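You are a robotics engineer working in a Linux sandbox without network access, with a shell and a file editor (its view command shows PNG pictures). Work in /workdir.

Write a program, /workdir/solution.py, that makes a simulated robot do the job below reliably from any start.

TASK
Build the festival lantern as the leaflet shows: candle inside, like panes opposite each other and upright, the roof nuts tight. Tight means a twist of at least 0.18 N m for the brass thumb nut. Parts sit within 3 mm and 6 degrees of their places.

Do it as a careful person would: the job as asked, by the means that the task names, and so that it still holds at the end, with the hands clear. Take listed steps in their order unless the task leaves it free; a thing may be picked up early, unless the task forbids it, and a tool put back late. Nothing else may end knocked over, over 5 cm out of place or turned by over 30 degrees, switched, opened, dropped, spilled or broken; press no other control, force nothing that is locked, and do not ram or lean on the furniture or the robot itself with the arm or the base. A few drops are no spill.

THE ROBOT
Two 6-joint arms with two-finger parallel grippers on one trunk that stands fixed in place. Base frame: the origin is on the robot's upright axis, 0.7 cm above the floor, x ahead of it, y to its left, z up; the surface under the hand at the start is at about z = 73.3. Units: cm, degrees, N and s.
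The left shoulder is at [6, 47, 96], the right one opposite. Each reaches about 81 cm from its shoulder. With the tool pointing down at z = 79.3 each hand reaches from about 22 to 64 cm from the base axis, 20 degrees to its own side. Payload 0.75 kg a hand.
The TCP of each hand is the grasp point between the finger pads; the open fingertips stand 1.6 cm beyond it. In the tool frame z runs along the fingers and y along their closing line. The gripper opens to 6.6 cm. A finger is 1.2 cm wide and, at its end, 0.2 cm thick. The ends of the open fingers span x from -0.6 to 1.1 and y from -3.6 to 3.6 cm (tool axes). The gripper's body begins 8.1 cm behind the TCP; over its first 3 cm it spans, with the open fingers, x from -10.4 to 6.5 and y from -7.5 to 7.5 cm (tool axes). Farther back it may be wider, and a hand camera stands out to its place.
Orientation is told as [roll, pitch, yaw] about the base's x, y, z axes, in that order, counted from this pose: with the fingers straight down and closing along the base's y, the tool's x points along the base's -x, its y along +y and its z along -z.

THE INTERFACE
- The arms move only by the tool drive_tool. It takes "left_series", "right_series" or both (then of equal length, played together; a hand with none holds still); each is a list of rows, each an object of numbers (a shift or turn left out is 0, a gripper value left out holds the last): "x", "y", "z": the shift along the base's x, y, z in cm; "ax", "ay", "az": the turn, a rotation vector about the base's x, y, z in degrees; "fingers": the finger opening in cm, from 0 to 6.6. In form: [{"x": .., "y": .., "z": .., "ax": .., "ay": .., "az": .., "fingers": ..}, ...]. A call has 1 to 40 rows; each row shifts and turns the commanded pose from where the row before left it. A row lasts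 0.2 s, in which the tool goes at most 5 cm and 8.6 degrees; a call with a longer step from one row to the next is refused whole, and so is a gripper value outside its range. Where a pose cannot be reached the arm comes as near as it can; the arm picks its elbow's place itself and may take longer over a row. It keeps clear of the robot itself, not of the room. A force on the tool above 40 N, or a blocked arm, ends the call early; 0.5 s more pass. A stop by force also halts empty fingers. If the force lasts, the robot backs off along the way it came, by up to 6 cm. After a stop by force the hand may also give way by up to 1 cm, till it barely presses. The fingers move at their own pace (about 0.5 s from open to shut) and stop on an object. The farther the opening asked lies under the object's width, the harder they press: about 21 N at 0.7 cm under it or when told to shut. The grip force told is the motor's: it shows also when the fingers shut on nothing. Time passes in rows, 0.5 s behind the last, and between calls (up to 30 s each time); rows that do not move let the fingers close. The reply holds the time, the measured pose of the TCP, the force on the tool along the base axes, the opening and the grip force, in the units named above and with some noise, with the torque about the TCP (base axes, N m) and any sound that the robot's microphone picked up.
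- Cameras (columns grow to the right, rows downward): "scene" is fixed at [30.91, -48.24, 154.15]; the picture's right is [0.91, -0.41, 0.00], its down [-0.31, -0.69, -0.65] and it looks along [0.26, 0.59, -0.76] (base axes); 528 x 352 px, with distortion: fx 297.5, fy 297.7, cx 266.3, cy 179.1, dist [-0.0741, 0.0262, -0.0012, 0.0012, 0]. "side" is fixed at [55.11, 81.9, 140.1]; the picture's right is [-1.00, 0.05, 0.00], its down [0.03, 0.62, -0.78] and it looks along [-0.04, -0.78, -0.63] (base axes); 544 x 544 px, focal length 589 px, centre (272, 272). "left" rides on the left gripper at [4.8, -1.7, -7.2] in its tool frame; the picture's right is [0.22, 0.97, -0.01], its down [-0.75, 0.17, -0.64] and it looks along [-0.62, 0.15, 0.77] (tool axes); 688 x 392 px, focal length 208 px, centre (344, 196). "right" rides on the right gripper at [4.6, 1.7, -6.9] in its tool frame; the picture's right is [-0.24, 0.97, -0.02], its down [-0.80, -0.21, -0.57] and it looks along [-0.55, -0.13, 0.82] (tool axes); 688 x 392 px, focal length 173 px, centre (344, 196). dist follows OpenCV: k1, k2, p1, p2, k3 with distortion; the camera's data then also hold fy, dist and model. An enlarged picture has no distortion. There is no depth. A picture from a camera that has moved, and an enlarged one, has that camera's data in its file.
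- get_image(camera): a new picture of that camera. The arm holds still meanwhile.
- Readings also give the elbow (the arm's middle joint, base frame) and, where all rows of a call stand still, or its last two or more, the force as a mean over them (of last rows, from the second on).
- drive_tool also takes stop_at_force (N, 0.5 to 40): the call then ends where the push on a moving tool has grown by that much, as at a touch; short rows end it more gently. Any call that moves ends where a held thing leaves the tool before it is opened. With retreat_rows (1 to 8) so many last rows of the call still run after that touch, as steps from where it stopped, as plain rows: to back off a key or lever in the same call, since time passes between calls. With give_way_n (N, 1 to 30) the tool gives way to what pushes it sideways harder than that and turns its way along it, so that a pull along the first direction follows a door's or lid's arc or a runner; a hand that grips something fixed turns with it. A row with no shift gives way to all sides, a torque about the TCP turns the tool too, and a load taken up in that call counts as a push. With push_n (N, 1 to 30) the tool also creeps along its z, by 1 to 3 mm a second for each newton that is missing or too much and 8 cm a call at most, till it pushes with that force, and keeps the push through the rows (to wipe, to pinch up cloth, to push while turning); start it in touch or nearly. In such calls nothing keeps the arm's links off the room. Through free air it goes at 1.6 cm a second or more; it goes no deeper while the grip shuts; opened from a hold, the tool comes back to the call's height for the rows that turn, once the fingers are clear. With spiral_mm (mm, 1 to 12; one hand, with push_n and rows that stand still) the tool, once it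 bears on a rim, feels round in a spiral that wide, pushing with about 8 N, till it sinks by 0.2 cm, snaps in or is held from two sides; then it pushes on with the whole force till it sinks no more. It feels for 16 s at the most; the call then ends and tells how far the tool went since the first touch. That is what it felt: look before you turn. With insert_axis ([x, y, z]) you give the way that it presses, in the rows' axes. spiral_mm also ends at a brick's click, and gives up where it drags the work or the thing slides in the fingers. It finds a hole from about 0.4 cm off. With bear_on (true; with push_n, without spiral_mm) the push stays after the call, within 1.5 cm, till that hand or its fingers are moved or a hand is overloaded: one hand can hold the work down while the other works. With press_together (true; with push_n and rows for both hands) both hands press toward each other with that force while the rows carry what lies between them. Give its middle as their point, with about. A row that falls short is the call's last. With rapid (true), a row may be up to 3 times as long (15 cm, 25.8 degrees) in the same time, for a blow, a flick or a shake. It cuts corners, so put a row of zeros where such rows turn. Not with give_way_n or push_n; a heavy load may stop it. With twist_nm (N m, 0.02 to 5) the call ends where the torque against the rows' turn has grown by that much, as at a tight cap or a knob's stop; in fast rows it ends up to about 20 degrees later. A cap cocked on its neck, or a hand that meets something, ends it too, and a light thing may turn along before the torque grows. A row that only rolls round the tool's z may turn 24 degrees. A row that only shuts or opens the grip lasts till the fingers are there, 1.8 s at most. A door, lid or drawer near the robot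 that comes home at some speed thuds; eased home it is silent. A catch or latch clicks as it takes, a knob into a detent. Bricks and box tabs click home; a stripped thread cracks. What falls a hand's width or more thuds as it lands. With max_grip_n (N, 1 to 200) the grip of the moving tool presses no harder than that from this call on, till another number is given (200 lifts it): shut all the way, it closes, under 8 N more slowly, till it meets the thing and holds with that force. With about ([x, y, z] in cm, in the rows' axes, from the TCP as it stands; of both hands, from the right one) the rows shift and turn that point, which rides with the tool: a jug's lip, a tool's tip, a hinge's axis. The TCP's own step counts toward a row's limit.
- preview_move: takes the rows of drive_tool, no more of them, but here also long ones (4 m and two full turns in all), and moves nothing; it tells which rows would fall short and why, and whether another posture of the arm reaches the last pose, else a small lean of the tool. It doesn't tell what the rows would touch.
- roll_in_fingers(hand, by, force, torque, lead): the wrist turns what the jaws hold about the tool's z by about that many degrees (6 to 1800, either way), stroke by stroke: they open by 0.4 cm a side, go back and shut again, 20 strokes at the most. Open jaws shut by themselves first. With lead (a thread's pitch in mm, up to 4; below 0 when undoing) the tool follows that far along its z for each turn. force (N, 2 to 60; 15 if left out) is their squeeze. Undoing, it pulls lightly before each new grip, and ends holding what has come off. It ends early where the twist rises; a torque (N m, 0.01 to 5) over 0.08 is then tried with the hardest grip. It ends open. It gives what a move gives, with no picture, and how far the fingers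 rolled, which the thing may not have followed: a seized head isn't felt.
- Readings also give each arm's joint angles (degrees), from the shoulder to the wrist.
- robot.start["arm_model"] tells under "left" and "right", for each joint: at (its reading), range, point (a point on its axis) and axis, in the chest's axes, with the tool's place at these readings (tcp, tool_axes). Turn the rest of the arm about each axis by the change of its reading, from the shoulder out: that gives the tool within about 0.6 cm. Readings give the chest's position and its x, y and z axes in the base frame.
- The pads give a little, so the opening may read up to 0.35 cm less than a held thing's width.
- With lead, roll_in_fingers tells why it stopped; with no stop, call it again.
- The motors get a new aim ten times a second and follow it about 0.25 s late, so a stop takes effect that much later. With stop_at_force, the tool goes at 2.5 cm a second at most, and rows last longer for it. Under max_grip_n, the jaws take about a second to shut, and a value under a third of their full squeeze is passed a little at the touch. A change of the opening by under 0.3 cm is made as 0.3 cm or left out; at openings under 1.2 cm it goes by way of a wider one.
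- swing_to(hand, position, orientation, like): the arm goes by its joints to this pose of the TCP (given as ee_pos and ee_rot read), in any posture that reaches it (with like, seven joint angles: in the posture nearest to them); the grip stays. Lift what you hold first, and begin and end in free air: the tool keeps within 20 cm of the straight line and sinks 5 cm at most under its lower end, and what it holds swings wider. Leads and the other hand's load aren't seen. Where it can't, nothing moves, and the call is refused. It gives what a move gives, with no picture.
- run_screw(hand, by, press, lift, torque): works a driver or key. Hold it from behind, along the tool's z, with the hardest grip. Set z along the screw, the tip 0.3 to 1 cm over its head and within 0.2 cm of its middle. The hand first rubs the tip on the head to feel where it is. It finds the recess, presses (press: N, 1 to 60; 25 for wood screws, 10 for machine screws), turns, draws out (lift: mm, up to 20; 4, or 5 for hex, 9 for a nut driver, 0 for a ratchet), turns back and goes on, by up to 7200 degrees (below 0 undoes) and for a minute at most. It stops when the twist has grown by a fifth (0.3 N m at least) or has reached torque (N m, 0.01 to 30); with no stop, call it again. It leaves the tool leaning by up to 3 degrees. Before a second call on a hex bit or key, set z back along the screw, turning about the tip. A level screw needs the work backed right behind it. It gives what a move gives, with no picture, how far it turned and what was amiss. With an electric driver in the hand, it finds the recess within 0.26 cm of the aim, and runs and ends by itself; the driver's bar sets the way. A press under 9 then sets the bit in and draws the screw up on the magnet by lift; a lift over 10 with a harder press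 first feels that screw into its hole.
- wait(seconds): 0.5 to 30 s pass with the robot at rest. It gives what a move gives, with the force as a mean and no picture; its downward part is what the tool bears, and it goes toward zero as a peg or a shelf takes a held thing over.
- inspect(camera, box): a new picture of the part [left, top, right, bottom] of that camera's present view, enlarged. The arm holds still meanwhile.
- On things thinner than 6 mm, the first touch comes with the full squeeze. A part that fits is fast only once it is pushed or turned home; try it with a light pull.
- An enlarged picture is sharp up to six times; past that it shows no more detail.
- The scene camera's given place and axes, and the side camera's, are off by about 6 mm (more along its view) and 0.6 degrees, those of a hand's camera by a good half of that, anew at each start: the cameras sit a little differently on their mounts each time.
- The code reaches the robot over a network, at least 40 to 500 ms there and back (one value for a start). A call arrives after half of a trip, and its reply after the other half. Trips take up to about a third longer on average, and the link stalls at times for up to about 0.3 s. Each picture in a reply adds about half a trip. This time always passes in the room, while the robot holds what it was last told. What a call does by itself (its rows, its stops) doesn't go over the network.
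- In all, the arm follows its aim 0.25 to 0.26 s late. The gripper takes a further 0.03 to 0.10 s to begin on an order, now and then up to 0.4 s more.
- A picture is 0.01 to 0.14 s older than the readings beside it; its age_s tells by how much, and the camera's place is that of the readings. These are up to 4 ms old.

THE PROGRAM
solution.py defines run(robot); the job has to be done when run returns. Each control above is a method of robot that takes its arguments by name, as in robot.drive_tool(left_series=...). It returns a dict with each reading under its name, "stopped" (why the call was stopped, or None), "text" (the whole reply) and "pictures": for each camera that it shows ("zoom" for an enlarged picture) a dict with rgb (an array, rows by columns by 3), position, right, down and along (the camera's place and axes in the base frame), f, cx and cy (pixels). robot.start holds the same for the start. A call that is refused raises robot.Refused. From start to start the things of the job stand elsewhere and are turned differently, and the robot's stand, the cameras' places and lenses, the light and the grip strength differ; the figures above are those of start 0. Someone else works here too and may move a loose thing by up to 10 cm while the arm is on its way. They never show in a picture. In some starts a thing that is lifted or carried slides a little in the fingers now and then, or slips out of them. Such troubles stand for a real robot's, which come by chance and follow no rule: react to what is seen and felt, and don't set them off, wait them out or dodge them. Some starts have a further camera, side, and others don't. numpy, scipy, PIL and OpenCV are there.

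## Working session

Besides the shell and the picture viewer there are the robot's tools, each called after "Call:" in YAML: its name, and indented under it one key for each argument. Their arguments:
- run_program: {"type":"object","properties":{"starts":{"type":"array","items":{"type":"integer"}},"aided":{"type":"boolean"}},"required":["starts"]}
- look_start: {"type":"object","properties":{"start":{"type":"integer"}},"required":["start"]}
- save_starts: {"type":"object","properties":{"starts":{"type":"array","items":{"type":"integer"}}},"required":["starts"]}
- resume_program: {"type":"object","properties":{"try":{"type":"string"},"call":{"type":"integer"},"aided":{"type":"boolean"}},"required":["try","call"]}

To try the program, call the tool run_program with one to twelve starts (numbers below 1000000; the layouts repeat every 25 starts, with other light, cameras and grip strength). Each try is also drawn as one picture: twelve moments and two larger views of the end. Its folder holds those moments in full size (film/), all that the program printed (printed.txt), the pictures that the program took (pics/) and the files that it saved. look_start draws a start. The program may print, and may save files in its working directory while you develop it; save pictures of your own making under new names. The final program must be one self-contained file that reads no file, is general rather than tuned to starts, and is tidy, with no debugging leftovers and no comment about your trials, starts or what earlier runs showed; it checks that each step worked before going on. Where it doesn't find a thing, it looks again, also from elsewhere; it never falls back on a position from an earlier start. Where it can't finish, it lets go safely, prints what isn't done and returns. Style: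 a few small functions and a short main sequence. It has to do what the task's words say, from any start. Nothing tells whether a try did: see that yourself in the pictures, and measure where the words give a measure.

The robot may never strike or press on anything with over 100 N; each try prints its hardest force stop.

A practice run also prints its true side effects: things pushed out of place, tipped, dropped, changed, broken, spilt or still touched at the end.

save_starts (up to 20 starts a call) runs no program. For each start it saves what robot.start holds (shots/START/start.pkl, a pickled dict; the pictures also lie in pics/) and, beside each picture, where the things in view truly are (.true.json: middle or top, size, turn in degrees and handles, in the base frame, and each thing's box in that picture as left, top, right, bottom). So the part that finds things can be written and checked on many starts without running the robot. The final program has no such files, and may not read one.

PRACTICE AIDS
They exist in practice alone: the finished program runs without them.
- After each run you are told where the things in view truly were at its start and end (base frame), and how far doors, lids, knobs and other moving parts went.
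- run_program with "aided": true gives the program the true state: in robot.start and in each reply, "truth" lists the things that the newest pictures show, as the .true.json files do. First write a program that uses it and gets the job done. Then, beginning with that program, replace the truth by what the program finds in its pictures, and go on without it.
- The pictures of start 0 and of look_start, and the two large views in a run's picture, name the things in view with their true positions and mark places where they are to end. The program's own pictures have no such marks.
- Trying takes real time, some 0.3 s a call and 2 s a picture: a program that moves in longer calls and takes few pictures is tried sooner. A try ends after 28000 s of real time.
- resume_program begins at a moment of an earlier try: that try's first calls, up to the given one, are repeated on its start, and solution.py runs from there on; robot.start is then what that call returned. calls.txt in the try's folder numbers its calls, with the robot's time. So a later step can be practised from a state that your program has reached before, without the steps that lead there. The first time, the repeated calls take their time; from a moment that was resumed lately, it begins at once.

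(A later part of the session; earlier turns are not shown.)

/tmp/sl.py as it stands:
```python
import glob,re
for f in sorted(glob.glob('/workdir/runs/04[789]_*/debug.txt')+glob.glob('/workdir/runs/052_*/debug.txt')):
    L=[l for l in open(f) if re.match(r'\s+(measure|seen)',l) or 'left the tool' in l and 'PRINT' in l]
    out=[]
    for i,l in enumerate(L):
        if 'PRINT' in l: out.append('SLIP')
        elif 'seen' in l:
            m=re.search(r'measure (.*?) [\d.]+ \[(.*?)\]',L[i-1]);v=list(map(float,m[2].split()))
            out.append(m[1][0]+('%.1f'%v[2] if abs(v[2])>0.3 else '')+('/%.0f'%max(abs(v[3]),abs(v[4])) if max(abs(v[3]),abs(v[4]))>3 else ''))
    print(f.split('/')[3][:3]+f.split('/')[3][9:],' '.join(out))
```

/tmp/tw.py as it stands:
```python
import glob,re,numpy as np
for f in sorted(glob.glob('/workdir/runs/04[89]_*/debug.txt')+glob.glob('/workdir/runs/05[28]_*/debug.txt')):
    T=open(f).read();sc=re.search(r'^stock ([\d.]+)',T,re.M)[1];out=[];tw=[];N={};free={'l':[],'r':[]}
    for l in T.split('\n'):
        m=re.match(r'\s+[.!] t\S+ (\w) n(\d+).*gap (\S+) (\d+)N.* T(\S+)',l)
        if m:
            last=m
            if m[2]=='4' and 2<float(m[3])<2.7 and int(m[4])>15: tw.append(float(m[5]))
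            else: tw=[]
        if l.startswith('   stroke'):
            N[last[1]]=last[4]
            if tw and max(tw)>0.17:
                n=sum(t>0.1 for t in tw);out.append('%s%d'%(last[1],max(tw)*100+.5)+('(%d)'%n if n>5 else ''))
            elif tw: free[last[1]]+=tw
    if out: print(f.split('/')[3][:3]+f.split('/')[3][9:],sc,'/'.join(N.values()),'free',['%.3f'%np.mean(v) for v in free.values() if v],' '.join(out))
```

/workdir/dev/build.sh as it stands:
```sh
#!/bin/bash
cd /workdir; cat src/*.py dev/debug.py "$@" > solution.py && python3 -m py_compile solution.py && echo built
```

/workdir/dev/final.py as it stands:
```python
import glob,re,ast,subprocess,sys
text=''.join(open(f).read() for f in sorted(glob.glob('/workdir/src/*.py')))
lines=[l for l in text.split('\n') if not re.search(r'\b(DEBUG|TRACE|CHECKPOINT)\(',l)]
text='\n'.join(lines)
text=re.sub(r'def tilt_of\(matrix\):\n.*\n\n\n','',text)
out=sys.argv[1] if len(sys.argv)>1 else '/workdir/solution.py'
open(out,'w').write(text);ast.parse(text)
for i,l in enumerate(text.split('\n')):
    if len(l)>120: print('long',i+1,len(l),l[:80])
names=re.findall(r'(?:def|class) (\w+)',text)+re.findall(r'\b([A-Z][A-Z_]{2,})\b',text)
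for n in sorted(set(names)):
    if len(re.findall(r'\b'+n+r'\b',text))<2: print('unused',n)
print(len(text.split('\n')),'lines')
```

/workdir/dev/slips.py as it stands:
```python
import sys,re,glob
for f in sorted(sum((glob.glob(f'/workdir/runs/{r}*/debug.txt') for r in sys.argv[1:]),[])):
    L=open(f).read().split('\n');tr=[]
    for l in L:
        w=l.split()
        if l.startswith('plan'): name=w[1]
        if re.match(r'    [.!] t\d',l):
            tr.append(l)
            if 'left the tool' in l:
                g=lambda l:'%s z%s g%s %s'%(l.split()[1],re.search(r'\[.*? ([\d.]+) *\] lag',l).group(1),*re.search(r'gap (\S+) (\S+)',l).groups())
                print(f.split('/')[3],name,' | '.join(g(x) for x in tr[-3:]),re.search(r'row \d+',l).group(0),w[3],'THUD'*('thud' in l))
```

```bash
cd /workdir && export OMP_NUM_THREADS=1 && (python3 dev/tplan.py 0 1 2 3 4 5 6 7 8 9 10 11 12 > /tmp/tpa.txt 2>&1 & python3 dev/tplan.py 13 14 15 16 17 18 19 20 21 22 23 24 > /tmp/tpb.txt 2>&1; wait); cat /tmp/tpa.txt /tmp/tpb.txt | sed -E 's/drag.*stand [-0-9.]+//' | cut -c1-330
```

```text
0  [aside nuR:0/2 [ 31. -26.]] caR:0/2 poL:0/1 poL:5/10 poL:0/1 poL:0/1 reL:0/3 c0 reL:0/3 c0 yeL:0/2 c0 yeL:10/35 c6 roR:20/22 nuR:0/0 nuR:0/0 nuR:10/19 nuR:15/34 8s
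1  caR:0/18 poL:0/1 poL:10/12 poL:0/0 poL:0/1 reL:0/3 c0 reL:0/3 c0 yeL:0/2 c0 yeL:5/34 c7 roR:35/38 nuR:0/0 nuR:0/0 nuR:15/17 nuR:15/18 7s
2  [aside nuR:0/10 [ 31. -26.]] [aside caR:25/31 [ 27. -19.]] caR:0/15 poL:0/0 poL:0/0 poL:0/0 poL:0/1 reL:0/1 c0 reL:0/1 c0 yeL:0/4 c0 yeL:0/4 c0 roR:20/21 nuR:0/1 nuR:0/2 nuR:15/37 nuR:0/7 8s
3  [aside nuL:0/17 [31. 27.]] caR:15/39 poL:5/6 poL:0/0 poL:0/1 poL:0/1 reL:0/2 c0 reL:0/3 c0 yeL:0/4 c0 yeL:0/21 c4 roR:25/26 nuR:0/9 nuL:0/9 nuR:15/38 nuR:0/8 8s
4  caR:0/9 poL:0/2 poL:5/10 poL:0/2 poL:0/1 reL:0/2 c0 reL:5/11 c0 yeL:0/1 c0 yeL:20/31 c0 roR:10/11 nuR:0/5 nuR:0/5 nuR:15/36 nuR:15/36 8s
5  [aside nuR:0/0 [ 31. -26.]] caR:0/7 poL:0/0 poL:0/3 poL:0/1 poL:0/0 reL:0/1 c0 reL:0/1 c0 yeL:0/3 c0 yeL:0/4 c0 roR:15/16 nuR:0/0 nuR:0/0 nuR:25/41 nuR:0/3 7s
6  [aside nuR:0/1 [ 31. -26.]] [aside caR:5/5 [ 39. -28.]] caR:0/18 poL:0/1 poL:10/12 poL:0/1 poL:0/1 reL:0/3 c0 reL:0/3 c0 yeL:0/2 c0 yeL:0/3 c0 roR:25/26 nuR:0/0 nuR:0/0 nuR:20/35 nuR:20/36 8s
7  [aside nuR:0/1 [ 31. -26.]] caR:0/1 poL:0/1 poL:0/0 poL:0/0 poL:0/1 reL:0/2 c0 reL:0/2 c0 yeL:0/4 c0 yeL:0/4 c0 roR:15/16 nuR:0/0 nuR:10/19 nuR:25/50 nuR:0/0 7s
8  [aside nuL:5/19 [31. 29.]] caR:0/25 poL:0/1 poL:5/6 poL:0/0 poL:0/1 reL:0/4 c0 reL:0/4 c0 yeL:0/3 c0 yeL:0/3 c0 roR:20/21 nuR:0/0 nuR:0/0 nuL:0/0 nuR:25/45 7s
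9  [aside nuR:0/1 [ 31. -26.]] caR:0/19 poL:5/5 poL:0/1 poL:0/1 poL:0/1 reL:0/2 c0 reL:0/3 c0 yeL:0/4 c0 yeL:0/4 c0 roR:30/31 nuR:0/0 nuR:15/22 nuR:25/44 nuR:0/0 7s
10  [aside nuL:20/51 [30. 28.]] caR:0/12 poL:0/1 poL:10/13 poL:0/1 poL:0/2 reL:0/3 c0 reL:0/3 c0 yeL:0/2 c0 yeL:0/3 c0 roR:30/32 nuL:0/0 nuR:0/0 nuR:15/26 nuR:15/25 7s
11  caR:0/22 poL:5/7 poL:20/30 poL:0/2 poL:0/2 reL:5/10 c0 reL:10/19 c1 yeL:0/2 c0 yeL:20/70 c7 roR:10/10 nuR:0/0 nuR:0/0 nuR:0/3 nuR:15/22 8s
12  [aside nuR:0/8 [ 31. -26.]] caR:0/11 poL:0/0 poL:0/0 poL:0/0 poL:0/0 reL:0/2 c0 reL:0/1 c0 yeL:0/4 c0 yeL:15/23 c0 roR:20/21 nuR:0/4 nuR:5/14 nuR:20/49 nuR:0/4 8s
13  [aside nuL:0/16 [31. 26.]] [aside nuR:0/16 [ 31. -26.]] caR:0/16 poL:10/12 poL:0/1 poL:0/1 poL:0/1 reL:0/3 c0 reL:0/3 c0 yeL:0/3 c0 yeL:0/4 c0 roR:30/32 nuR:0/8 nuL:0/8 nuR:5/18 nuR:0/8 9s
14  [aside nuR:0/2 [ 31. -26.]] [aside caR:35/41 [ 33. -18.]] caR:0/32 poL:5/5 poL:0/0 poL:0/0 poL:5/10 reL:0/5 c0 reL:0/5 c0 yeL:0/7 c0 yeL:10/53 BOARD [-4.5  1.2] lean5 [-14.  42.  81.  -6.  55.  74.] yeL:0/8 c0 roR:30/31 nuR:0/0 nuR:15/19 nuR:30/48 nuR:0/0 BOARD [ 4.5 -1.2] lean5 [-14.  35.  95.  -6.  48.  75.] 8s
15  [aside nuR:0/6 [ 27. -32.]] caR:0/9 poL:0/1 poL:15/20 poL:0/1 poL:0/1 reL:0/3 c0 reL:0/2 c0 yeL:0/3 c0 yeL:10/22 c1 roR:0/0 nuR:0/1 nuR:0/5 nuR:5/15 nuR:0/6 8s
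16  caR:0/10 poL:5/10 poL:0/0 poL:0/1 poL:5/6 reL:0/2 c0 reL:0/31 c7 yeL:0/4 c0 yeL:0/4 c0 roR:25/28 nuR:0/4 nuR:10/24 nuR:15/36 nuR:0/4 8s
17  [aside nuR:0/4 [ 31. -26.]] caR:0/23 poL:0/0 poL:5/8 poL:0/1 poL:20/23 reL:0/2 c0 reL:0/31 c0 yeL:5/11 c0 yeL:0/138 BOARD [-8.6  3.7] lean5 [-21.  54.  61.  -5.  64.  79.] yeL:0/4 c0 roR:5/6 nuR:0/0 nuR:0/0 nuR:25/43 nuR:5/9 BOARD [ 8.6 -3.7] lean5 [-21.  38.  94.  -7.  48.  82.] 8s
18  [aside caR:30/36 [ 31. -26.]] caR:0/10 poL:5/5 poL:0/0 poL:0/0 poL:0/2 reL:0/2 c0 reL:0/2 c0 yeL:0/4 c0 yeL:20/56 c7 roR:15/16 nuR:0/6 nuR:10/26 nuR:20/47 nuR:0/6 9s
19  [aside nuL:0/6 [31. 27.]] [aside nuR:0/6 [ 31. -26.]] caR:0/15 poL:5/6 poL:0/0 poL:0/1 poL:0/2 reL:0/2 c0 reL:0/2 c0 yeL:0/3 c0 yeL:15/26 c1 roR:40/43 nuR:0/0 nuL:0/6 nuR:15/24 nuR:0/6 8s
20  caR:0/0 poL:0/1 poL:0/5 poL:0/1 poL:15/19 reL:0/4 c0 reL:0/4 c0 yeL:0/2 c0 yeL:0/47 BOARD [-3.8  1.5] lean5 [-17.  46.  77.  -6.  57.  91.] yeL:0/3 c0 roR:0/4 nuR:0/0 nuR:0/0 nuR:10/20 nuR:20/42 BOARD [ 3.8 -1.5] lean5 [-17.  40.  90.  -6.  50.  92.] 7s
21  [aside nuR:0/0 [ 31. -26.]] caR:0/1 poL:0/0 poL:0/1 poL:0/1 poL:0/0 reL:0/1 c0 reL:0/2 c0 yeL:0/4 c0 yeL:0/4 c0 roR:25/27 nuR:0/0 nuR:5/9 nuR:20/41 nuR:0/0 8s
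22  caR:0/0 poL:5/10 poL:0/1 poL:0/1 poL:0/2 reL:0/2 c0 reL:20/31 c0 yeL:0/3 c0 yeL:0/3 c0 roR:30/31 nuR:0/0 nuR:10/10 nuR:15/17 nuR:0/0 7s
23  [aside nuL:0/13 [31. 29.]] caR:0/0 poL:5/6 poL:0/0 poL:0/2 poL:0/1 reL:0/2 c0 reL:15/49 c7 yeL:0/3 c0 yeL:0/3 c0 roR:35/38 nuR:0/0 nuL:0/0 nuR:20/41 nuR:0/0 8s
24  [aside nuR:0/9 [ 31. -26.]] caR:0/10 poL:0/0 poL:0/0 poL:0/1 poL:15/17 reL:0/24 c0 reL:0/2 c0 yeL:0/4 c0 yeL:5/70 BOARD [-5.2  2.6] lean5 [-23.  49.  70.  -6.  60.  87.] yeL:0/4 c0 roR:0/0 nuR:0/4 nuR:5/14 nuR:20/47 nuR:0/4 BOARD [ 5.2 -2.6] lean5 [-23.  40.  89.  -6.  50.  88.] 9s
```

```bash
cd /workdir && dev/build.sh && rm -rf /tmp/src_059 && cp -r src /tmp/src_059 && python3 dev/final.py /tmp/final_try.py && df -h /workdir | tail -1
```

```text
built
unused INTER_CUBIC
unused run
1433 lines
/dev/vda        252G   19G   63G  24% /
```

Call:
run_program:
  starts: [78,95,70,84,85,88,90,91,92,93,94,99]

```text
start 78: the program ran to its end; ended at 3372 s after 1572 calls; force stops 0; side effects: none; picture: runs/059_start78/film.png
truly, at the start (base frame, cm): lantern base middle [62.3, 12.4, 81.9], turned -50.0 degrees; grooved post middle [48.2, 40.6, 81.1], turned -100.0 degrees; grooved post middle [55.7, 43.0, 81.1], turned -82.0 degrees; grooved post middle [60.2, 41.2, 81.1], turned -176.0 degrees; grooved post middle [64.4, 40.5, 81.1], turned -75.0 degrees; red lantern pane middle [47.8, 31.7, 81.1], turned -94.0 degrees; yellow lantern pane middle [58.9, 30.9, 81.1], turned -94.0 degrees; red lantern pane middle [53.3, 31.3, 81.1], turned -94.0 degrees; yellow lantern pane middle [64.4, 30.5, 81.1], turned -94.0 degrees; battery candle middle [67.1, -27.3, 78.3], turned 102.0 degrees; lantern roof middle [65.9, -16.1, 77.7], turned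 -73.0 degrees; brass thumb nut middle [39.4, 5.6, 75.7], turned 49.0 degrees; brass thumb nut middle [45.1, -13.4, 75.7], turned 113.0 degrees; brass thumb nut middle [52.0, -12.1, 75.7], turned 71.0 degrees; brass thumb nut middle [52.3, -27.2, 75.7], turned 131.0 degrees; white melon seed dish middle [42.2, -37.0, 76.7], turned -41.0 degrees
truly, at the end (base frame, cm): lantern base middle [29.2, 2.8, 81.9], turned -37.0 degrees; grooved post middle [36.3, 3.8, 82.2], turned -127.0 degrees; grooved post middle [28.1, 9.9, 82.2], turned -127.0 degrees; grooved post middle [22.0, 1.8, 82.2], turned 144.0 degrees; grooved post middle [30.2, -4.3, 82.2], turned -37.0 degrees; red lantern pane middle [33.2, -0.3, 82.2], turned -127.0 degrees; yellow lantern pane middle [26.0, -1.2, 82.2], turned -37.0 degrees; red lantern pane middle [25.1, 5.8, 82.2], turned -127.0 degrees; yellow lantern pane middle [32.2, 6.9, 82.2], turned -37.0 degrees; battery candle middle [29.1, 2.8, 80.3], turned 140.0 degrees; lantern roof middle [29.1, 2.9, 90.3], turned -37.0 degrees; brass thumb nut middle [36.3, 3.9, 89.0], turned 37.0 degrees; brass thumb nut middle [28.1, 10.0, 89.0], turned 149.0 degrees; brass thumb nut middle [22.0, 1.8, 89.0], turned 75.0 degrees; brass thumb nut middle [30.2, -4.3, 89.0], turned 171.0 degrees; white melon seed dish middle [42.2, -37.0, 76.7], turned -41.0 degrees

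start 95: the program ran to its end; ended at 3369 s after 1440 calls; force stops 0; side effects: none; picture: runs/059_start95/film.png
truly, at the start (base frame, cm): lantern base middle [55.9, -0.3, 80.7], turned -119.0 degrees; grooved post middle [49.0, 40.2, 79.8], turned -72.0 degrees; grooved post middle [56.0, 40.7, 79.8], turned -112.0 degrees; grooved post middle [60.2, 38.8, 79.8], turned -13.0 degrees; grooved post middle [67.4, 37.5, 79.8], turned 36.0 degrees; red lantern pane middle [47.1, 28.1, 79.8], turned -105.0 degrees; yellow lantern pane middle [58.7, 25.0, 79.8], turned -105.0 degrees; red lantern pane middle [52.9, 26.6, 79.8], turned -105.0 degrees; yellow lantern pane middle [64.6, 23.5, 79.8], turned -105.0 degrees; battery candle middle [63.8, -39.5, 76.7], turned 71.0 degrees; lantern roof middle [59.4, -27.1, 76.1], turned -86.0 degrees; brass thumb nut middle [42.6, -9.1, 74.0], turned 53.0 degrees; brass thumb nut middle [48.8, -17.1, 74.0], turned 64.0 degrees; brass thumb nut middle [34.2, -22.0, 74.0], turned 62.0 degrees; brass thumb nut middle [50.9, -40.4, 74.0], turned 55.0 degrees; pine parts board middle [57.2, 30.1, 74.6], turned -105.0 degrees
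truly, at the end (base frame, cm): lantern base middle [29.3, 4.7, 80.7], turned -148.0 degrees; grooved post middle [31.1, 12.3, 81.0], turned -147.0 degrees; grooved post middle [36.9, 2.9, 81.0], turned -147.0 degrees; grooved post middle [27.5, -2.9, 81.0], turned -60.0 degrees; grooved post middle [21.7, 6.4, 81.0], turned -60.0 degrees; red lantern pane middle [24.6, 1.8, 81.0], turned -58.0 degrees; yellow lantern pane middle [26.4, 9.3, 81.0], turned -148.0 degrees; red lantern pane middle [33.9, 7.6, 81.0], turned -58.0 degrees; yellow lantern pane middle [32.2, 0.0, 81.0], turned -148.0 degrees; battery candle middle [29.3, 4.8, 78.9], turned 74.0 degrees; lantern roof middle [29.3, 4.7, 89.8], turned -58.0 degrees; brass thumb nut middle [36.9, 2.9, 88.3], turned 0.0 degrees; brass thumb nut middle [21.7, 6.4, 88.3], turned 82.0 degrees; brass thumb nut middle [31.1, 12.3, 88.3], turned -109.0 degrees; brass thumb nut middle [27.6, -2.9, 88.3], turned 93.0 degrees; white melon seed dish middle [45.7, -47.7, 74.8], turned -12.0 degrees

start 70: the program ran to its end; ended at 2862 s after 1319 calls; force stops 0; side effects: none; picture: runs/059_start70/film.png
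truly, at the start (base frame, cm): lantern base middle [55.9, -0.3, 80.7], turned -119.0 degrees; grooved post middle [49.0, 40.2, 79.8], turned -72.0 degrees; grooved post middle [56.0, 40.7, 79.8], turned -112.0 degrees; grooved post middle [60.2, 38.8, 79.8], turned -13.0 degrees; grooved post middle [67.4, 37.5, 79.8], turned 36.0 degrees; red lantern pane middle [47.1, 28.1, 79.8], turned -105.0 degrees; yellow lantern pane middle [58.7, 25.0, 79.8], turned -105.0 degrees; red lantern pane middle [52.9, 26.6, 79.8], turned -105.0 degrees; yellow lantern pane middle [64.6, 23.5, 79.8], turned -105.0 degrees; battery candle middle [63.8, -39.5, 76.7], turned 71.0 degrees; lantern roof middle [59.4, -27.1, 76.1], turned -86.0 degrees; brass thumb nut middle [42.6, -9.1, 74.0], turned 53.0 degrees; brass thumb nut middle [48.8, -17.1, 74.0], turned 64.0 degrees; brass thumb nut middle [34.2, -22.0, 74.0], turned 62.0 degrees; brass thumb nut middle [50.9, -40.4, 74.0], turned 55.0 degrees; pine parts board middle [57.2, 30.1, 74.6], turned -105.0 degrees
truly, at the end (base frame, cm): lantern base middle [29.6, 5.9, 80.7], turned -136.0 degrees; grooved post middle [29.7, 13.7, 81.0], turned -135.0 degrees; grooved post middle [37.4, 5.8, 81.0], turned -136.0 degrees; grooved post middle [29.5, -1.9, 81.0], turned -48.0 degrees; grooved post middle [21.8, 6.0, 81.0], turned -46.0 degrees; red lantern pane middle [33.5, 9.7, 81.0], turned -46.0 degrees; yellow lantern pane middle [25.7, 9.8, 81.0], turned -136.0 degrees; red lantern pane middle [25.6, 2.1, 81.0], turned -46.0 degrees; yellow lantern pane middle [33.4, 1.9, 81.0], turned -136.0 degrees; battery candle middle [29.5, 5.9, 78.9], turned 101.0 degrees; lantern roof middle [29.5, 5.9, 89.8], turned -46.0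 degrees; brass thumb nut middle [29.7, 13.7, 88.3], turned -19.0 degrees; brass thumb nut middle [37.4, 5.9, 88.3], turned 65.0 degrees; brass thumb nut middle [21.8, 6.0, 88.3], turned 78.0 degrees; brass thumb nut middle [29.5, -1.9, 88.3], turned 101.0 degrees; white melon seed dish middle [45.7, -47.7, 74.8], turned -12.0 degrees

start 84: the program ran to its end; ended at 3156 s after 1342 calls; force stops 0; side effects: none; picture: runs/059_start84/film.png
truly, at the start (base frame, cm): lantern base middle [57.9, 3.8, 82.3], turned -87.0 degrees; grooved post middle [49.6, 46.5, 81.4], turned 117.0 degrees; grooved post middle [51.6, 43.1, 81.4], turned -61.0 degrees; grooved post middle [57.1, 39.4, 81.4], turned -12.0 degrees; grooved post middle [62.7, 40.6, 81.4], turned -128.0 degrees; red lantern pane middle [40.6, 35.8, 81.4], turned -118.0 degrees; yellow lantern pane middle [51.8, 29.8, 81.4], turned -118.0 degrees; red lantern pane middle [46.2, 32.8, 81.4], turned -118.0 degrees; yellow lantern pane middle [57.4, 26.8, 81.4], turned -118.0 degrees; battery candle middle [61.0, -29.5, 78.1], turned 69.0 degrees; lantern roof middle [66.6, -14.6, 77.5], turned -93.0 degrees; brass thumb nut middle [41.4, -5.3, 75.3], turned 80.0 degrees; brass thumb nut middle [45.1, -13.6, 75.3], turned 116.0 degrees; brass thumb nut middle [46.0, -18.7, 75.3], turned 91.0 degrees; brass thumb nut middle [49.5, -27.6, 75.3], turned 84.0 degrees; small socket wheel middle [29.5, 68.8, 75.9], turned -93.0 degrees
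truly, at the end (base frame, cm): lantern base middle [29.1, 5.7, 82.3], turned -46.0 degrees; grooved post middle [29.0, -2.4, 82.7], turned 43.0 degrees; grooved post middle [20.9, 5.9, 82.7], turned -46.0 degrees; grooved post middle [37.3, 5.6, 82.7], turned -45.0 degrees; grooved post middle [29.2, 14.0, 82.7], turned -139.0 degrees; red lantern pane middle [25.1, 10.0, 82.6], turned 44.0 degrees; yellow lantern pane middle [33.2, 9.7, 82.6], turned 134.0 degrees; red lantern pane middle [33.2, 1.5, 82.6], turned 44.0 degrees; yellow lantern pane middle [25.0, 1.7, 82.6], turned 134.0 degrees; battery candle middle [29.1, 5.9, 80.5], turned 98.0 degrees; lantern roof middle [29.1, 5.8, 91.9], turned -46.0 degrees; brass thumb nut middle [28.9, -2.4, 90.3], turned 48.0 degrees; brass thumb nut middle [37.3, 5.6, 90.3], turned 111.0 degrees; brass thumb nut middle [20.9, 5.9, 90.3], turned 114.0 degrees; brass thumb nut middle [29.2, 13.9, 90.3], turned -60.0 degrees; white melon seed dish middle [49.6, -44.1, 76.0], turned 13.0 degrees
Mishap: the left arm was stopped: stopped in row 7 (left hand): the held thing left the tool; the commanded pose is now the measured one.
Mishap: the roof is not where it was.

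start 85: the program ran to its end; ended at 3043 s after 1411 calls; force stops 0; side effects: none; picture: runs/059_start85/film.png
truly, at the start (base frame, cm): lantern base middle [61.1, 14.1, 81.0], turned -92.0 degrees; grooved post middle [39.4, 46.7, 80.1], turned 36.0 degrees; grooved post middle [46.6, 48.7, 80.1], turned 117.0 degrees; grooved post middle [51.8, 46.9, 80.1], turned -8.0 degrees; grooved post middle [58.4, 44.5, 80.1], turned 126.0 degrees; red lantern pane middle [46.1, 33.7, 80.0], turned -93.0 degrees; yellow lantern pane middle [52.4, 33.3, 80.0], turned -93.0 degrees; red lantern pane middle [58.6, 33.0, 80.0], turned -93.0 degrees; yellow lantern pane middle [39.9, 34.0, 80.0], turned -93.0 degrees; battery candle middle [52.7, -23.1, 76.9], turned 118.0 degrees; lantern roof middle [64.4, -11.3, 76.2], turned -80.0 degrees; brass thumb nut middle [49.2, 10.1, 74.0], turned 81.0 degrees; brass thumb nut middle [45.6, -10.1, 74.0], turned 115.0 degrees; brass thumb nut middle [48.2, -13.9, 74.0], turned 139.0 degrees; brass thumb nut middle [43.3, -17.1, 74.0], turned 72.0 degrees; pine parts board middle [49.7, 38.2, 74.6], turned -93.0 degrees
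truly, at the end (base frame, cm): lantern base middle [29.6, 6.2, 81.0], turned -121.0 degrees; grooved post middle [27.7, 14.0, 81.3], turned -29.0 degrees; grooved post middle [37.5, 8.1, 81.3], turned 60.0 degrees; grooved post middle [31.5, -1.7, 81.3], turned -32.0 degrees; grooved post middle [21.7, 4.3, 81.3], turned 59.0 degrees; red lantern pane middle [26.7, 1.2, 81.3], turned -31.0 degrees; yellow lantern pane middle [24.7, 9.1, 81.3], turned -121.0 degrees; red lantern pane middle [32.6, 11.1, 81.3], turned -31.0 degrees; yellow lantern pane middle [34.5, 3.1, 81.3], turned -121.0 degrees; battery candle middle [29.7, 6.3, 79.2], turned 147.0 degrees; lantern roof middle [29.7, 6.2, 90.4], turned -31.0 degrees; brass thumb nut middle [37.5, 8.1, 88.9], turned 140.0 degrees; brass thumb nut middle [21.7, 4.3, 88.9], turned -150.0 degrees; brass thumb nut middle [27.7, 14.0, 88.9], turned 86.0 degrees; brass thumb nut middle [31.5, -1.7, 88.9], turned 78.0 degrees; pine parts board middle [49.7, 38.2, 74.6], turned -93.0 degrees
Mishap: the nut is not where it was.

start 88: the program ran to its end; ended at 3189 s after 1419 calls; force stops 0; side effects: none; picture: runs/059_start88/film.png
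truly, at the start (base frame, cm): lantern base middle [59.5, 8.8, 80.6], turned -72.0 degrees; grooved post middle [45.2, 40.7, 79.8], turned 85.0 degrees; grooved post middle [49.7, 42.6, 79.8], turned 98.0 degrees; grooved post middle [53.3, 38.8, 79.8], turned -119.0 degrees; grooved post middle [60.9, 38.0, 79.8], turned -90.0 degrees; red lantern pane middle [42.0, 30.8, 79.8], turned -105.0 degrees; yellow lantern pane middle [52.8, 28.0, 79.8], turned -105.0 degrees; red lantern pane middle [47.4, 29.4, 79.8], turned -105.0 degrees; yellow lantern pane middle [58.2, 26.6, 79.8], turned -105.0 degrees; battery candle middle [51.0, -19.7, 77.0], turned 78.0 degrees; lantern roof middle [61.8, -7.9, 76.4], turned -77.0 degrees; brass thumb nut middle [42.2, 5.6, 74.4], turned 109.0 degrees; brass thumb nut middle [51.1, -11.9, 74.4], turned 76.0 degrees; brass thumb nut middle [41.5, -8.0, 74.4], turned 69.0 degrees; brass thumb nut middle [56.2, -28.0, 74.4], turned 77.0 degrees; pine parts board middle [51.0, 32.8, 75.0], turned -105.0 degrees
truly, at the end (base frame, cm): lantern base middle [30.4, 4.0, 80.6], turned -33.0 degrees; grooved post middle [37.4, 5.6, 80.9], turned 57.0 degrees; grooved post middle [31.9, -3.1, 80.9], turned 57.0 degrees; grooved post middle [23.3, 2.5, 80.9], turned -124.0 degrees; grooved post middle [28.8, 11.0, 80.9], turned -123.0 degrees; red lantern pane middle [26.1, 6.7, 80.9], turned -122.0 degrees; yellow lantern pane middle [33.1, 8.3, 80.9], turned -33.0 degrees; red lantern pane middle [34.7, 1.1, 80.9], turned -123.0 degrees; yellow lantern pane middle [27.6, -0.4, 80.9], turned -33.0 degrees; battery candle middle [30.4, 4.1, 79.0], turned 105.0 degrees; lantern roof middle [30.3, 4.1, 89.0], turned -32.0 degrees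; brass thumb nut middle [37.4, 5.5, 87.7], turned 26.0 degrees; brass thumb nut middle [28.8, 11.0, 87.7], turned 66.0 degrees; brass thumb nut middle [23.3, 2.5, 87.7], turned 28.0 degrees; brass thumb nut middle [31.9, -3.0, 87.7], turned 39.0 degrees; yellow walnut dish middle [50.5, -53.9, 75.4], turned -158.0 degrees

start 90: the program ran to its end; ended at 3477 s after 1570 calls; force stops 0; side effects: none; picture: runs/059_start90/film.png
truly, at the start (base frame, cm): lantern base middle [55.6, -12.4, 80.6], turned -123.0 degrees; grooved post middle [40.6, 26.6, 79.8], turned 173.0 degrees; grooved post middle [45.8, 28.0, 79.8], turned -14.0 degrees; grooved post middle [51.9, 26.6, 79.8], turned -107.0 degrees; grooved post middle [58.7, 23.0, 79.8], turned 63.0 degrees; red lantern pane middle [40.4, 15.8, 79.7], turned -97.0 degrees; yellow lantern pane middle [46.1, 15.1, 79.7], turned -97.0 degrees; red lantern pane middle [51.7, 14.3, 79.7], turned -97.0 degrees; yellow lantern pane middle [57.4, 13.6, 79.7], turned -97.0 degrees; battery candle middle [59.0, -50.5, 76.8], turned 101.0 degrees; lantern roof middle [57.8, -36.1, 76.2], turned -89.0 degrees; brass thumb nut middle [37.9, -22.8, 74.2], turned 117.0 degrees; brass thumb nut middle [38.0, -28.7, 74.2], turned 86.0 degrees; brass thumb nut middle [31.7, -38.4, 74.2], turned 52.0 degrees; brass thumb nut middle [45.4, -47.2, 74.2], turned 115.0 degrees; pine parts board middle [49.6, 18.9, 74.7], turned -97.0 degrees
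truly, at the end (base frame, cm): lantern base middle [26.3, 0.1, 80.6], turned 159.0 degrees; grooved post middle [33.1, 3.0, 80.9], turned 159.0 degrees; grooved post middle [29.4, -6.8, 80.9], turned 159.0 degrees; grooved post middle [23.3, 6.9, 80.9], turned 157.0 degrees; grooved post middle [19.6, -2.9, 80.9], turned 66.0 degrees; red lantern pane middle [31.3, -1.9, 80.9], turned -111.0 degrees; yellow lantern pane middle [28.2, 4.9, 80.9], turned -21.0 degrees; red lantern pane middle [21.4, 1.9, 80.9], turned -111.0 degrees; yellow lantern pane middle [24.4, -4.9, 80.9], turned 159.0 degrees; battery candle middle [26.3, 0.0, 78.9], turned 169.0 degrees; lantern roof middle [26.4, 0.0, 89.3], turned -21.0 degrees; brass thumb nut middle [23.3, 6.9, 87.8], turned 89.0 degrees; brass thumb nut middle [33.1, 3.1, 87.8], turned 73.0 degrees; brass thumb nut middle [29.3, -6.7, 87.8], turned 55.0 degrees; brass thumb nut middle [19.5, -2.9, 87.8], turned 134.0 degrees; small socket wheel middle [30.6, 59.4, 75.0], turned -114.0 degrees
Mishap: the left arm was stopped: stopped in row 29 (left hand): the held thing left the tool; the commanded pose is now the measured one.

start 91: the program ran to its end; ended at 3156 s after 1305 calls; force stops 0; side effects: none; picture: runs/059_start91/film.png
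truly, at the start (base frame, cm): lantern base middle [54.7, 10.6, 82.0], turned -76.0 degrees; grooved post middle [50.8, 44.5, 81.2], turned -70.0 degrees; grooved post middle [55.3, 46.1, 81.2], turned 96.0 degrees; grooved post middle [60.8, 44.3, 81.2], turned -170.0 degrees; grooved post middle [66.4, 47.4, 81.2], turned 171.0 degrees; red lantern pane middle [66.1, 33.4, 81.1], turned -93.0 degrees; yellow lantern pane middle [60.3, 33.7, 81.1], turned -93.0 degrees; red lantern pane middle [54.5, 33.9, 81.1], turned -93.0 degrees; yellow lantern pane middle [48.8, 34.2, 81.1], turned -93.0 degrees; battery candle middle [60.0, -27.8, 78.2], turned 91.0 degrees; lantern roof middle [63.8, -13.5, 77.6], turned -102.0 degrees; brass thumb nut middle [46.9, -11.8, 75.6], turned 62.0 degrees; brass thumb nut middle [46.9, -16.9, 75.6], turned 90.0 degrees; brass thumb nut middle [36.0, -17.4, 75.6], turned 74.0 degrees; brass thumb nut middle [49.8, -20.8, 75.6], turned 76.0 degrees; white melon seed dish middle [47.8, -42.4, 76.6], turned 40.0 degrees
truly, at the end (base frame, cm): lantern base middle [29.6, 3.9, 82.0], turned -39.0 degrees; grooved post middle [22.1, 3.2, 82.3], turned -131.0 degrees; grooved post middle [37.0, 4.6, 82.3], turned 51.0 degrees; grooved post middle [28.8, 11.4, 82.3], turned 140.0 degrees; grooved post middle [30.3, -3.6, 82.3], turned 141.0 degrees; red lantern pane middle [33.7, 0.5, 82.3], turned -129.0 degrees; yellow lantern pane middle [26.2, -0.3, 82.3], turned -39.0 degrees; red lantern pane middle [25.4, 7.2, 82.3], turned -129.0 degrees; yellow lantern pane middle [32.9, 7.9, 82.3], turned -39.0 degrees; battery candle middle [29.5, 3.9, 80.3], turned 127.0 degrees; lantern roof middle [29.5, 4.0, 90.8], turned -39.0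 degrees; brass thumb nut middle [37.0, 4.7, 89.3], turned 78.0 degrees; brass thumb nut middle [22.1, 3.2, 89.3], turned 121.0 degrees; brass thumb nut middle [30.3, -3.5, 89.3], turned 89.0 degrees; brass thumb nut middle [28.8, 11.4, 89.3], turned 94.0 degrees; white melon seed dish middle [47.8, -42.4, 76.6], turned 40.0 degrees
Mishap: the roof is not where it was.

start 92: the program ran to its end; ended at 3280 s after 1564 calls; force stops 0; side effects: none; picture: runs/059_start92/film.png
truly, at the start (base frame, cm): lantern base middle [54.6, -0.3, 81.1], turned -101.0 degrees; grooved post middle [51.2, 33.8, 80.2], turned -10.0 degrees; grooved post middle [55.4, 36.3, 80.2], turned -40.0 degrees; grooved post middle [62.4, 33.6, 80.2], turned 97.0 degrees; grooved post middle [70.2, 35.1, 80.2], turned -120.0 degrees; red lantern pane middle [49.8, 22.4, 80.1], turned -98.0 degrees; yellow lantern pane middle [60.0, 20.5, 80.1], turned -85.0 degrees; red lantern pane middle [56.1, 21.5, 80.1], turned -98.0 degrees; yellow lantern pane middle [68.7, 19.8, 80.1], turned -98.0 degrees; battery candle middle [55.3, -39.1, 76.9], turned 66.0 degrees; lantern roof middle [62.6, -24.2, 76.2], turned -88.0 degrees; brass thumb nut middle [39.5, -7.9, 74.0], turned 132.0 degrees; brass thumb nut middle [51.4, -20.7, 74.0], turned 108.0 degrees; brass thumb nut middle [44.8, -23.5, 74.0], turned 107.0 degrees; brass thumb nut middle [48.9, -40.9, 74.0], turned 43.0 degrees; small socket wheel middle [35.9, 67.0, 74.8], turned -130.0 degrees
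truly, at the end (base frame, cm): lantern base middle [29.7, 5.9, 81.1], turned -79.0 degrees; grooved post middle [36.5, 1.2, 81.5], turned -79.0 degrees; grooved post middle [22.9, 10.6, 81.5], turned -80.0 degrees; grooved post middle [34.4, 12.7, 81.5], turned 11.0 degrees; grooved post middle [25.0, -0.8, 81.5], turned -170.0 degrees; red lantern pane middle [28.7, 11.6, 81.4], turned 11.0 degrees; yellow lantern pane middle [24.0, 4.8, 81.4], turned 101.0 degrees; red lantern pane middle [30.8, 0.1, 81.4], turned 10.0 degrees; yellow lantern pane middle [35.4, 6.9, 81.4], turned 101.0 degrees; battery candle middle [29.6, 5.9, 79.2], turned 152.0 degrees; lantern roof middle [29.7, 5.9, 90.7], turned -79.0 degrees; brass thumb nut middle [36.5, 1.3, 89.2], turned 150.0 degrees; brass thumb nut middle [22.9, 10.6, 89.2], turned -37.0 degrees; brass thumb nut middle [25.0, -0.9, 89.2], turned -54.0 degrees; brass thumb nut middle [34.3, 12.7, 89.2], turned 108.0 degrees; white melon seed dish middle [47.9, -55.0, 74.8], turned -2.0 degrees
Mishap: the right arm was stopped: stopped in row 6 (right hand): the held thing left the tool; the commanded pose is now the measured one.

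start 93: the program ran to its end; ended at 3453 s after 1666 calls; force stops 0; side effects: none; picture: runs/059_start93/film.png
truly, at the start (base frame, cm): lantern base middle [51.6, 5.2, 82.0], turned -56.0 degrees; grooved post middle [47.3, 38.2, 81.2], turned -57.0 degrees; grooved post middle [52.5, 36.6, 81.2], turned -114.0 degrees; grooved post middle [59.4, 39.6, 81.2], turned -28.0 degrees; grooved post middle [63.0, 37.7, 81.2], turned 167.0 degrees; red lantern pane middle [49.5, 25.4, 81.1], turned -88.0 degrees; yellow lantern pane middle [60.9, 25.8, 81.1], turned -88.0 degrees; red lantern pane middle [55.2, 25.6, 81.1], turned -88.0 degrees; yellow lantern pane middle [66.6, 26.1, 81.1], turned -88.0 degrees; battery candle middle [72.6, -30.9, 78.2], turned 76.0 degrees; lantern roof middle [62.1, -16.9, 77.6], turned -100.0 degrees; brass thumb nut middle [45.1, -10.3, 75.6], turned 69.0 degrees; brass thumb nut middle [49.5, -13.1, 75.6], turned 107.0 degrees; brass thumb nut middle [43.5, -26.4, 75.6], turned 67.0 degrees; brass thumb nut middle [45.5, -30.2, 75.6], turned 96.0 degrees; small socket wheel middle [27.4, 73.8, 76.4], turned -76.0 degrees
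truly, at the end (base frame, cm): lantern base middle [30.0, 3.8, 82.0], turned -48.0 degrees; grooved post middle [29.6, -3.6, 82.3], turned -138.0 degrees; grooved post middle [30.5, 11.2, 82.3], turned -138.0 degrees; grooved post middle [22.6, 4.2, 82.3], turned -49.0 degrees; grooved post middle [37.4, 3.4, 82.3], turned 132.0 degrees; red lantern pane middle [33.4, -0.2, 82.3], turned -138.0 degrees; yellow lantern pane middle [26.0, 0.3, 82.3], turned -49.0 degrees; red lantern pane middle [26.5, 7.6, 82.3], turned -138.0 degrees; yellow lantern pane middle [33.9, 7.3, 82.3], turned -48.0 degrees; battery candle middle [29.9, 3.7, 80.3], turned -93.0 degrees; lantern roof middle [30.0, 3.8, 90.6], turned -48.0 degrees; brass thumb nut middle [30.5, 11.2, 89.2], turned 151.0 degrees; brass thumb nut middle [37.4, 3.4, 89.2], turned -123.0 degrees; brass thumb nut middle [29.6, -3.6, 89.2], turned -171.0 degrees; brass thumb nut middle [22.6, 4.2, 89.2], turned -89.0 degrees; white melon seed dish middle [43.9, -41.5, 76.5], turned -50.0 degrees

start 94: the program ran to its end; ended at 3029 s after 1337 calls; force stops 0; side effects: none; picture: runs/059_start94/film.png
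truly, at the start (base frame, cm): lantern base middle [61.6, 8.9, 80.2], turned -89.0 degrees; grooved post middle [46.8, 38.2, 79.4], turned -127.0 degrees; grooved post middle [50.4, 42.5, 79.4], turned 47.0 degrees; grooved post middle [56.9, 40.5, 79.4], turned -85.0 degrees; grooved post middle [63.2, 45.6, 79.4], turned -79.0 degrees; red lantern pane middle [49.6, 28.5, 79.4], turned -78.0 degrees; yellow lantern pane middle [60.6, 30.9, 79.4], turned -78.0 degrees; red lantern pane middle [55.1, 29.7, 79.4], turned -78.0 degrees; yellow lantern pane middle [66.1, 32.1, 79.4], turned -78.0 degrees; battery candle middle [63.2, -29.6, 76.5], turned 132.0 degrees; lantern roof middle [69.2, -13.5, 75.9], turned -67.0 degrees; brass thumb nut middle [39.8, 3.1, 74.0], turned 106.0 degrees; brass thumb nut middle [49.8, -12.2, 74.0], turned 49.0 degrees; brass thumb nut middle [38.8, -9.8, 74.0], turned 97.0 degrees; brass thumb nut middle [48.7, -26.2, 74.0], turned 124.0 degrees; pine parts board middle [56.7, 34.4, 74.5], turned -78.0 degrees
truly, at the end (base frame, cm): lantern base middle [30.3, 3.9, 80.2], turned -38.0 degrees; grooved post middle [23.0, 3.0, 80.6], turned -129.0 degrees; grooved post middle [31.2, -3.4, 80.6], turned 52.0 degrees; grooved post middle [29.4, 11.1, 80.6], turned -131.0 degrees; grooved post middle [37.6, 4.7, 80.6], turned -128.0 degrees; red lantern pane middle [34.4, 0.6, 80.5], turned -128.0 degrees; yellow lantern pane middle [27.1, -0.2, 80.5], turned -38.0 degrees; red lantern pane middle [26.1, 7.1, 80.5], turned -128.0 degrees; yellow lantern pane middle [33.5, 7.8, 80.5], turned 142.0 degrees; battery candle middle [30.3, 4.0, 78.6], turned 64.0 degrees; lantern roof middle [30.3, 3.9, 88.8], turned -38.0 degrees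; brass thumb nut middle [37.6, 4.7, 87.4], turned 41.0 degrees; brass thumb nut middle [23.0, 3.0, 87.4], turned 15.0 degrees; brass thumb nut middle [31.1, -3.4, 87.4], turned 84.0 degrees; brass thumb nut middle [29.4, 11.1, 87.4], turned 145.0 degrees; white melon seed dish middle [54.9, -37.5, 75.0], turned -34.0 degrees

start 99: the program ran to its end; ended at 3407 s after 1628 calls; force stops 0; side effects: none; picture: runs/059_start99/film.png
truly, at the start (base frame, cm): lantern base middle [57.9, -2.3, 80.5], turned -67.0 degrees; grooved post middle [50.2, 36.6, 79.7], turned 169.0 degrees; grooved post middle [56.0, 31.3, 79.7], turned 170.0 degrees; grooved post middle [59.9, 30.2, 79.7], turned -155.0 degrees; grooved post middle [67.9, 30.7, 79.7], turned 144.0 degrees; red lantern pane middle [47.3, 22.7, 79.7], turned -107.0 degrees; yellow lantern pane middle [58.3, 19.4, 79.7], turned -107.0 degrees; red lantern pane middle [51.4, 22.8, 79.7], turned -117.0 degrees; yellow lantern pane middle [63.8, 17.7, 79.7], turned -107.0 degrees; battery candle middle [44.0, -43.4, 76.7], turned 77.0 degrees; lantern roof middle [60.3, -25.0, 76.1], turned -102.0 degrees; brass thumb nut middle [41.7, -11.1, 74.1], turned 78.0 degrees; brass thumb nut middle [48.9, -20.2, 74.1], turned 114.0 degrees; brass thumb nut middle [40.9, -25.6, 74.1], turned 102.0 degrees; brass thumb nut middle [45.2, -31.5, 74.1], turned 90.0 degrees; small socket wheel middle [34.3, 69.1, 74.9], turned -32.0 degrees
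truly, at the end (base frame, cm): lantern base middle [30.5, 4.1, 80.5], turned -59.0 degrees; grooved post middle [37.7, 2.3, 80.8], turned 119.0 degrees; grooved post middle [32.3, 11.3, 80.8], turned 121.0 degrees; grooved post middle [23.3, 6.0, 80.8], turned -150.0 degrees; grooved post middle [28.6, -3.1, 80.8], turned 121.0 degrees; red lantern pane middle [33.1, -0.5, 80.8], turned -150.0 degrees; yellow lantern pane middle [25.9, 1.5, 80.8], turned -60.0 degrees; red lantern pane middle [27.7, 8.6, 80.8], turned -150.0 degrees; yellow lantern pane middle [35.0, 6.8, 80.8], turned -60.0 degrees; battery candle middle [30.5, 4.1, 78.8], turned 107.0 degrees; lantern roof middle [30.5, 4.2, 89.2], turned -59.0 degrees; brass thumb nut middle [37.7, 2.2, 87.8], turned 179.0 degrees; brass thumb nut middle [28.6, -3.1, 87.8], turned -112.0 degrees; brass thumb nut middle [32.3, 11.3, 87.8], turned 97.0 degrees; brass thumb nut middle [23.3, 6.0, 87.8], turned -164.0 degrees; white melon seed dish middle [44.8, -50.7, 75.1], turned -2.0 degrees
```

```bash
cd /workdir && sed -i "s#glob.glob('/workdir/runs/04\[89\]_\*/debug.txt')+glob.glob('/workdir/runs/05\[28\]_\*/debug.txt')#glob.glob('/workdir/runs/059_*/debug.txt')#" /tmp/tw.py && python3 /tmp/tw.py | cut -c1-220; sed -i "s#glob.glob('/workdir/runs/04\[789\]_\*/debug.txt')+glob.glob('/workdir/runs/052_\*/debug.txt')#glob.glob('/workdir/runs/059_*/debug.txt')#" /tmp/sl.py && python3 /tmp/sl.py | cut -c1-200; python3 dev/slips.py 059; grep -B3 "PRINT.*is not where" runs/059_*/debug.txt | grep -E "measure|PRINT" | cut -c1-200
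```

```text
05970 1.00 33/32 free [] r28 r21 r31(6) r21 l28 l29 l28 l25 l30 l29
05978 0.93 21/20 free ['0.036', '0.033'] l18 l21 l21 l20 l25 l24 l21(7) l23 l18(8) l22 l21 l21(7) l25 l23 l21 r21 r28 r22 r28
05984 1.05 25/24 free ['0.069'] l26(8) l29 l24 l30 l29 l25 r32 r30
05985 1.04 33/32 free ['0.037', '0.037'] r27 r28 l27(6) l32 l36(8) l32 l33 l22 l19 l21 l31
05988 0.93 21/21 free ['0.134'] l25(8) l23 l23(7) l21 l22(8) l23(6) l24(6) l20 l24 l19 l23(9) l25 l18 l20(6) l29(7) l25 r23(7) r26 r22(9) r24(8)
05990 0.96 33/33 free ['0.034', '0.032'] r20 r30 r31 r25 r28 l26(8) l21 l20 l19 l24 l18 l24 l34 l33
05991 0.96 24/24 free ['0.135'] l20(6) l27(7) l28(7) l18(6) l23 l23 l23 l20 l20 l24 l21(7) l29 l30 r32 r28
05992 1.06 24/24 free [] l21 l33 l34 l28 l29(6) l27 l30 r26 r32
05993 0.96 33/33 free ['0.038', '0.039'] l28 l32 l32 l29 l22(6) l31(6) l25 r19(6) r24 r28
05994 0.94 33/33 free ['0.032', '0.034'] l29 l31 l32 l29 l27(8) l31 r32 r31
05995 1.00 24/24 free ['0.128'] r27(7) r29 l26 l29 l20(6) l28 l19 l20 l31(6) l22 l20 l18 l22 l26(7) l23 l19 l22 l24
05999 0.96 28/27 free ['0.039', '0.032'] l30 l29 l29(8) l20 l28 l25 l28 l35 r27 r20 r29 r23 r31(6)
05970 c p p p p r r y y r n n n n
05978 c p p p p0.4 r r y y r r n n n n
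05984 c p p p SLIP p r r y y r n n n n
05985 c p p p p r r y y r n n n n
05988 c p p p p r r r y y r n n n n
05990 c-0.4 p SLIP p p p p p p p-1.4/6 r r y y y0.5 y/4 r n n n n
05991 c p p p p r r/3 r0.6 y y y r n n n n
05992 c p p p p r r r r r r r r y0.8 y0.5 SLIP r n n n n
05993 c p0.3 p p p r r r r y y0.6 y r n n n n
05994 c p p p p r r y-0.6 y r n n n n
05995 c0.4 p p p p r r y y r n n n n
05999 c p p p p r r y y r n n n n
059_start84 post t760.0 z87.87 g2.26 25N | t761.0 z87.88 g2.26 25N | t763.2 z96.17 g0.00 15N row 7 n13 
059_start90 post t518.1 z85.67 g2.01 33N | t521.2 z100.48 g2.01 33N | t528.4 z100.83 g0.00 26N row 29 n40 THUD
059_start92 roof t1485.8 z81.1 g2.46 24N | t1486.7 z81.1 g2.46 24N | t1489.0 z87.26 g0.00 19N row 6 n14 
runs/059_start84/debug.txt-  measure roof 0.02 [ 0.08 -0.03  0.   -0.   -0.    0.03] [ 66.55 -14.82  74.25]
runs/059_start84/debug.txt:PRINT Mishap: the roof is not where it was.
runs/059_start85/debug.txt-  measure nut 0.00 [-0.  0.  0.  0.  0. -0.] [46.01 -9.98 72.95]
runs/059_start85/debug.txt:PRINT Mishap: the nut is not where it was.
runs/059_start91/debug.txt-  measure roof 0.09 [ 0.48 -0.73  0.02  0.08 -0.04 -1.63] [ 64.31 -14.28  74.77]
runs/059_start91/debug.txt:PRINT Mishap: the roof is not where it was.
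```

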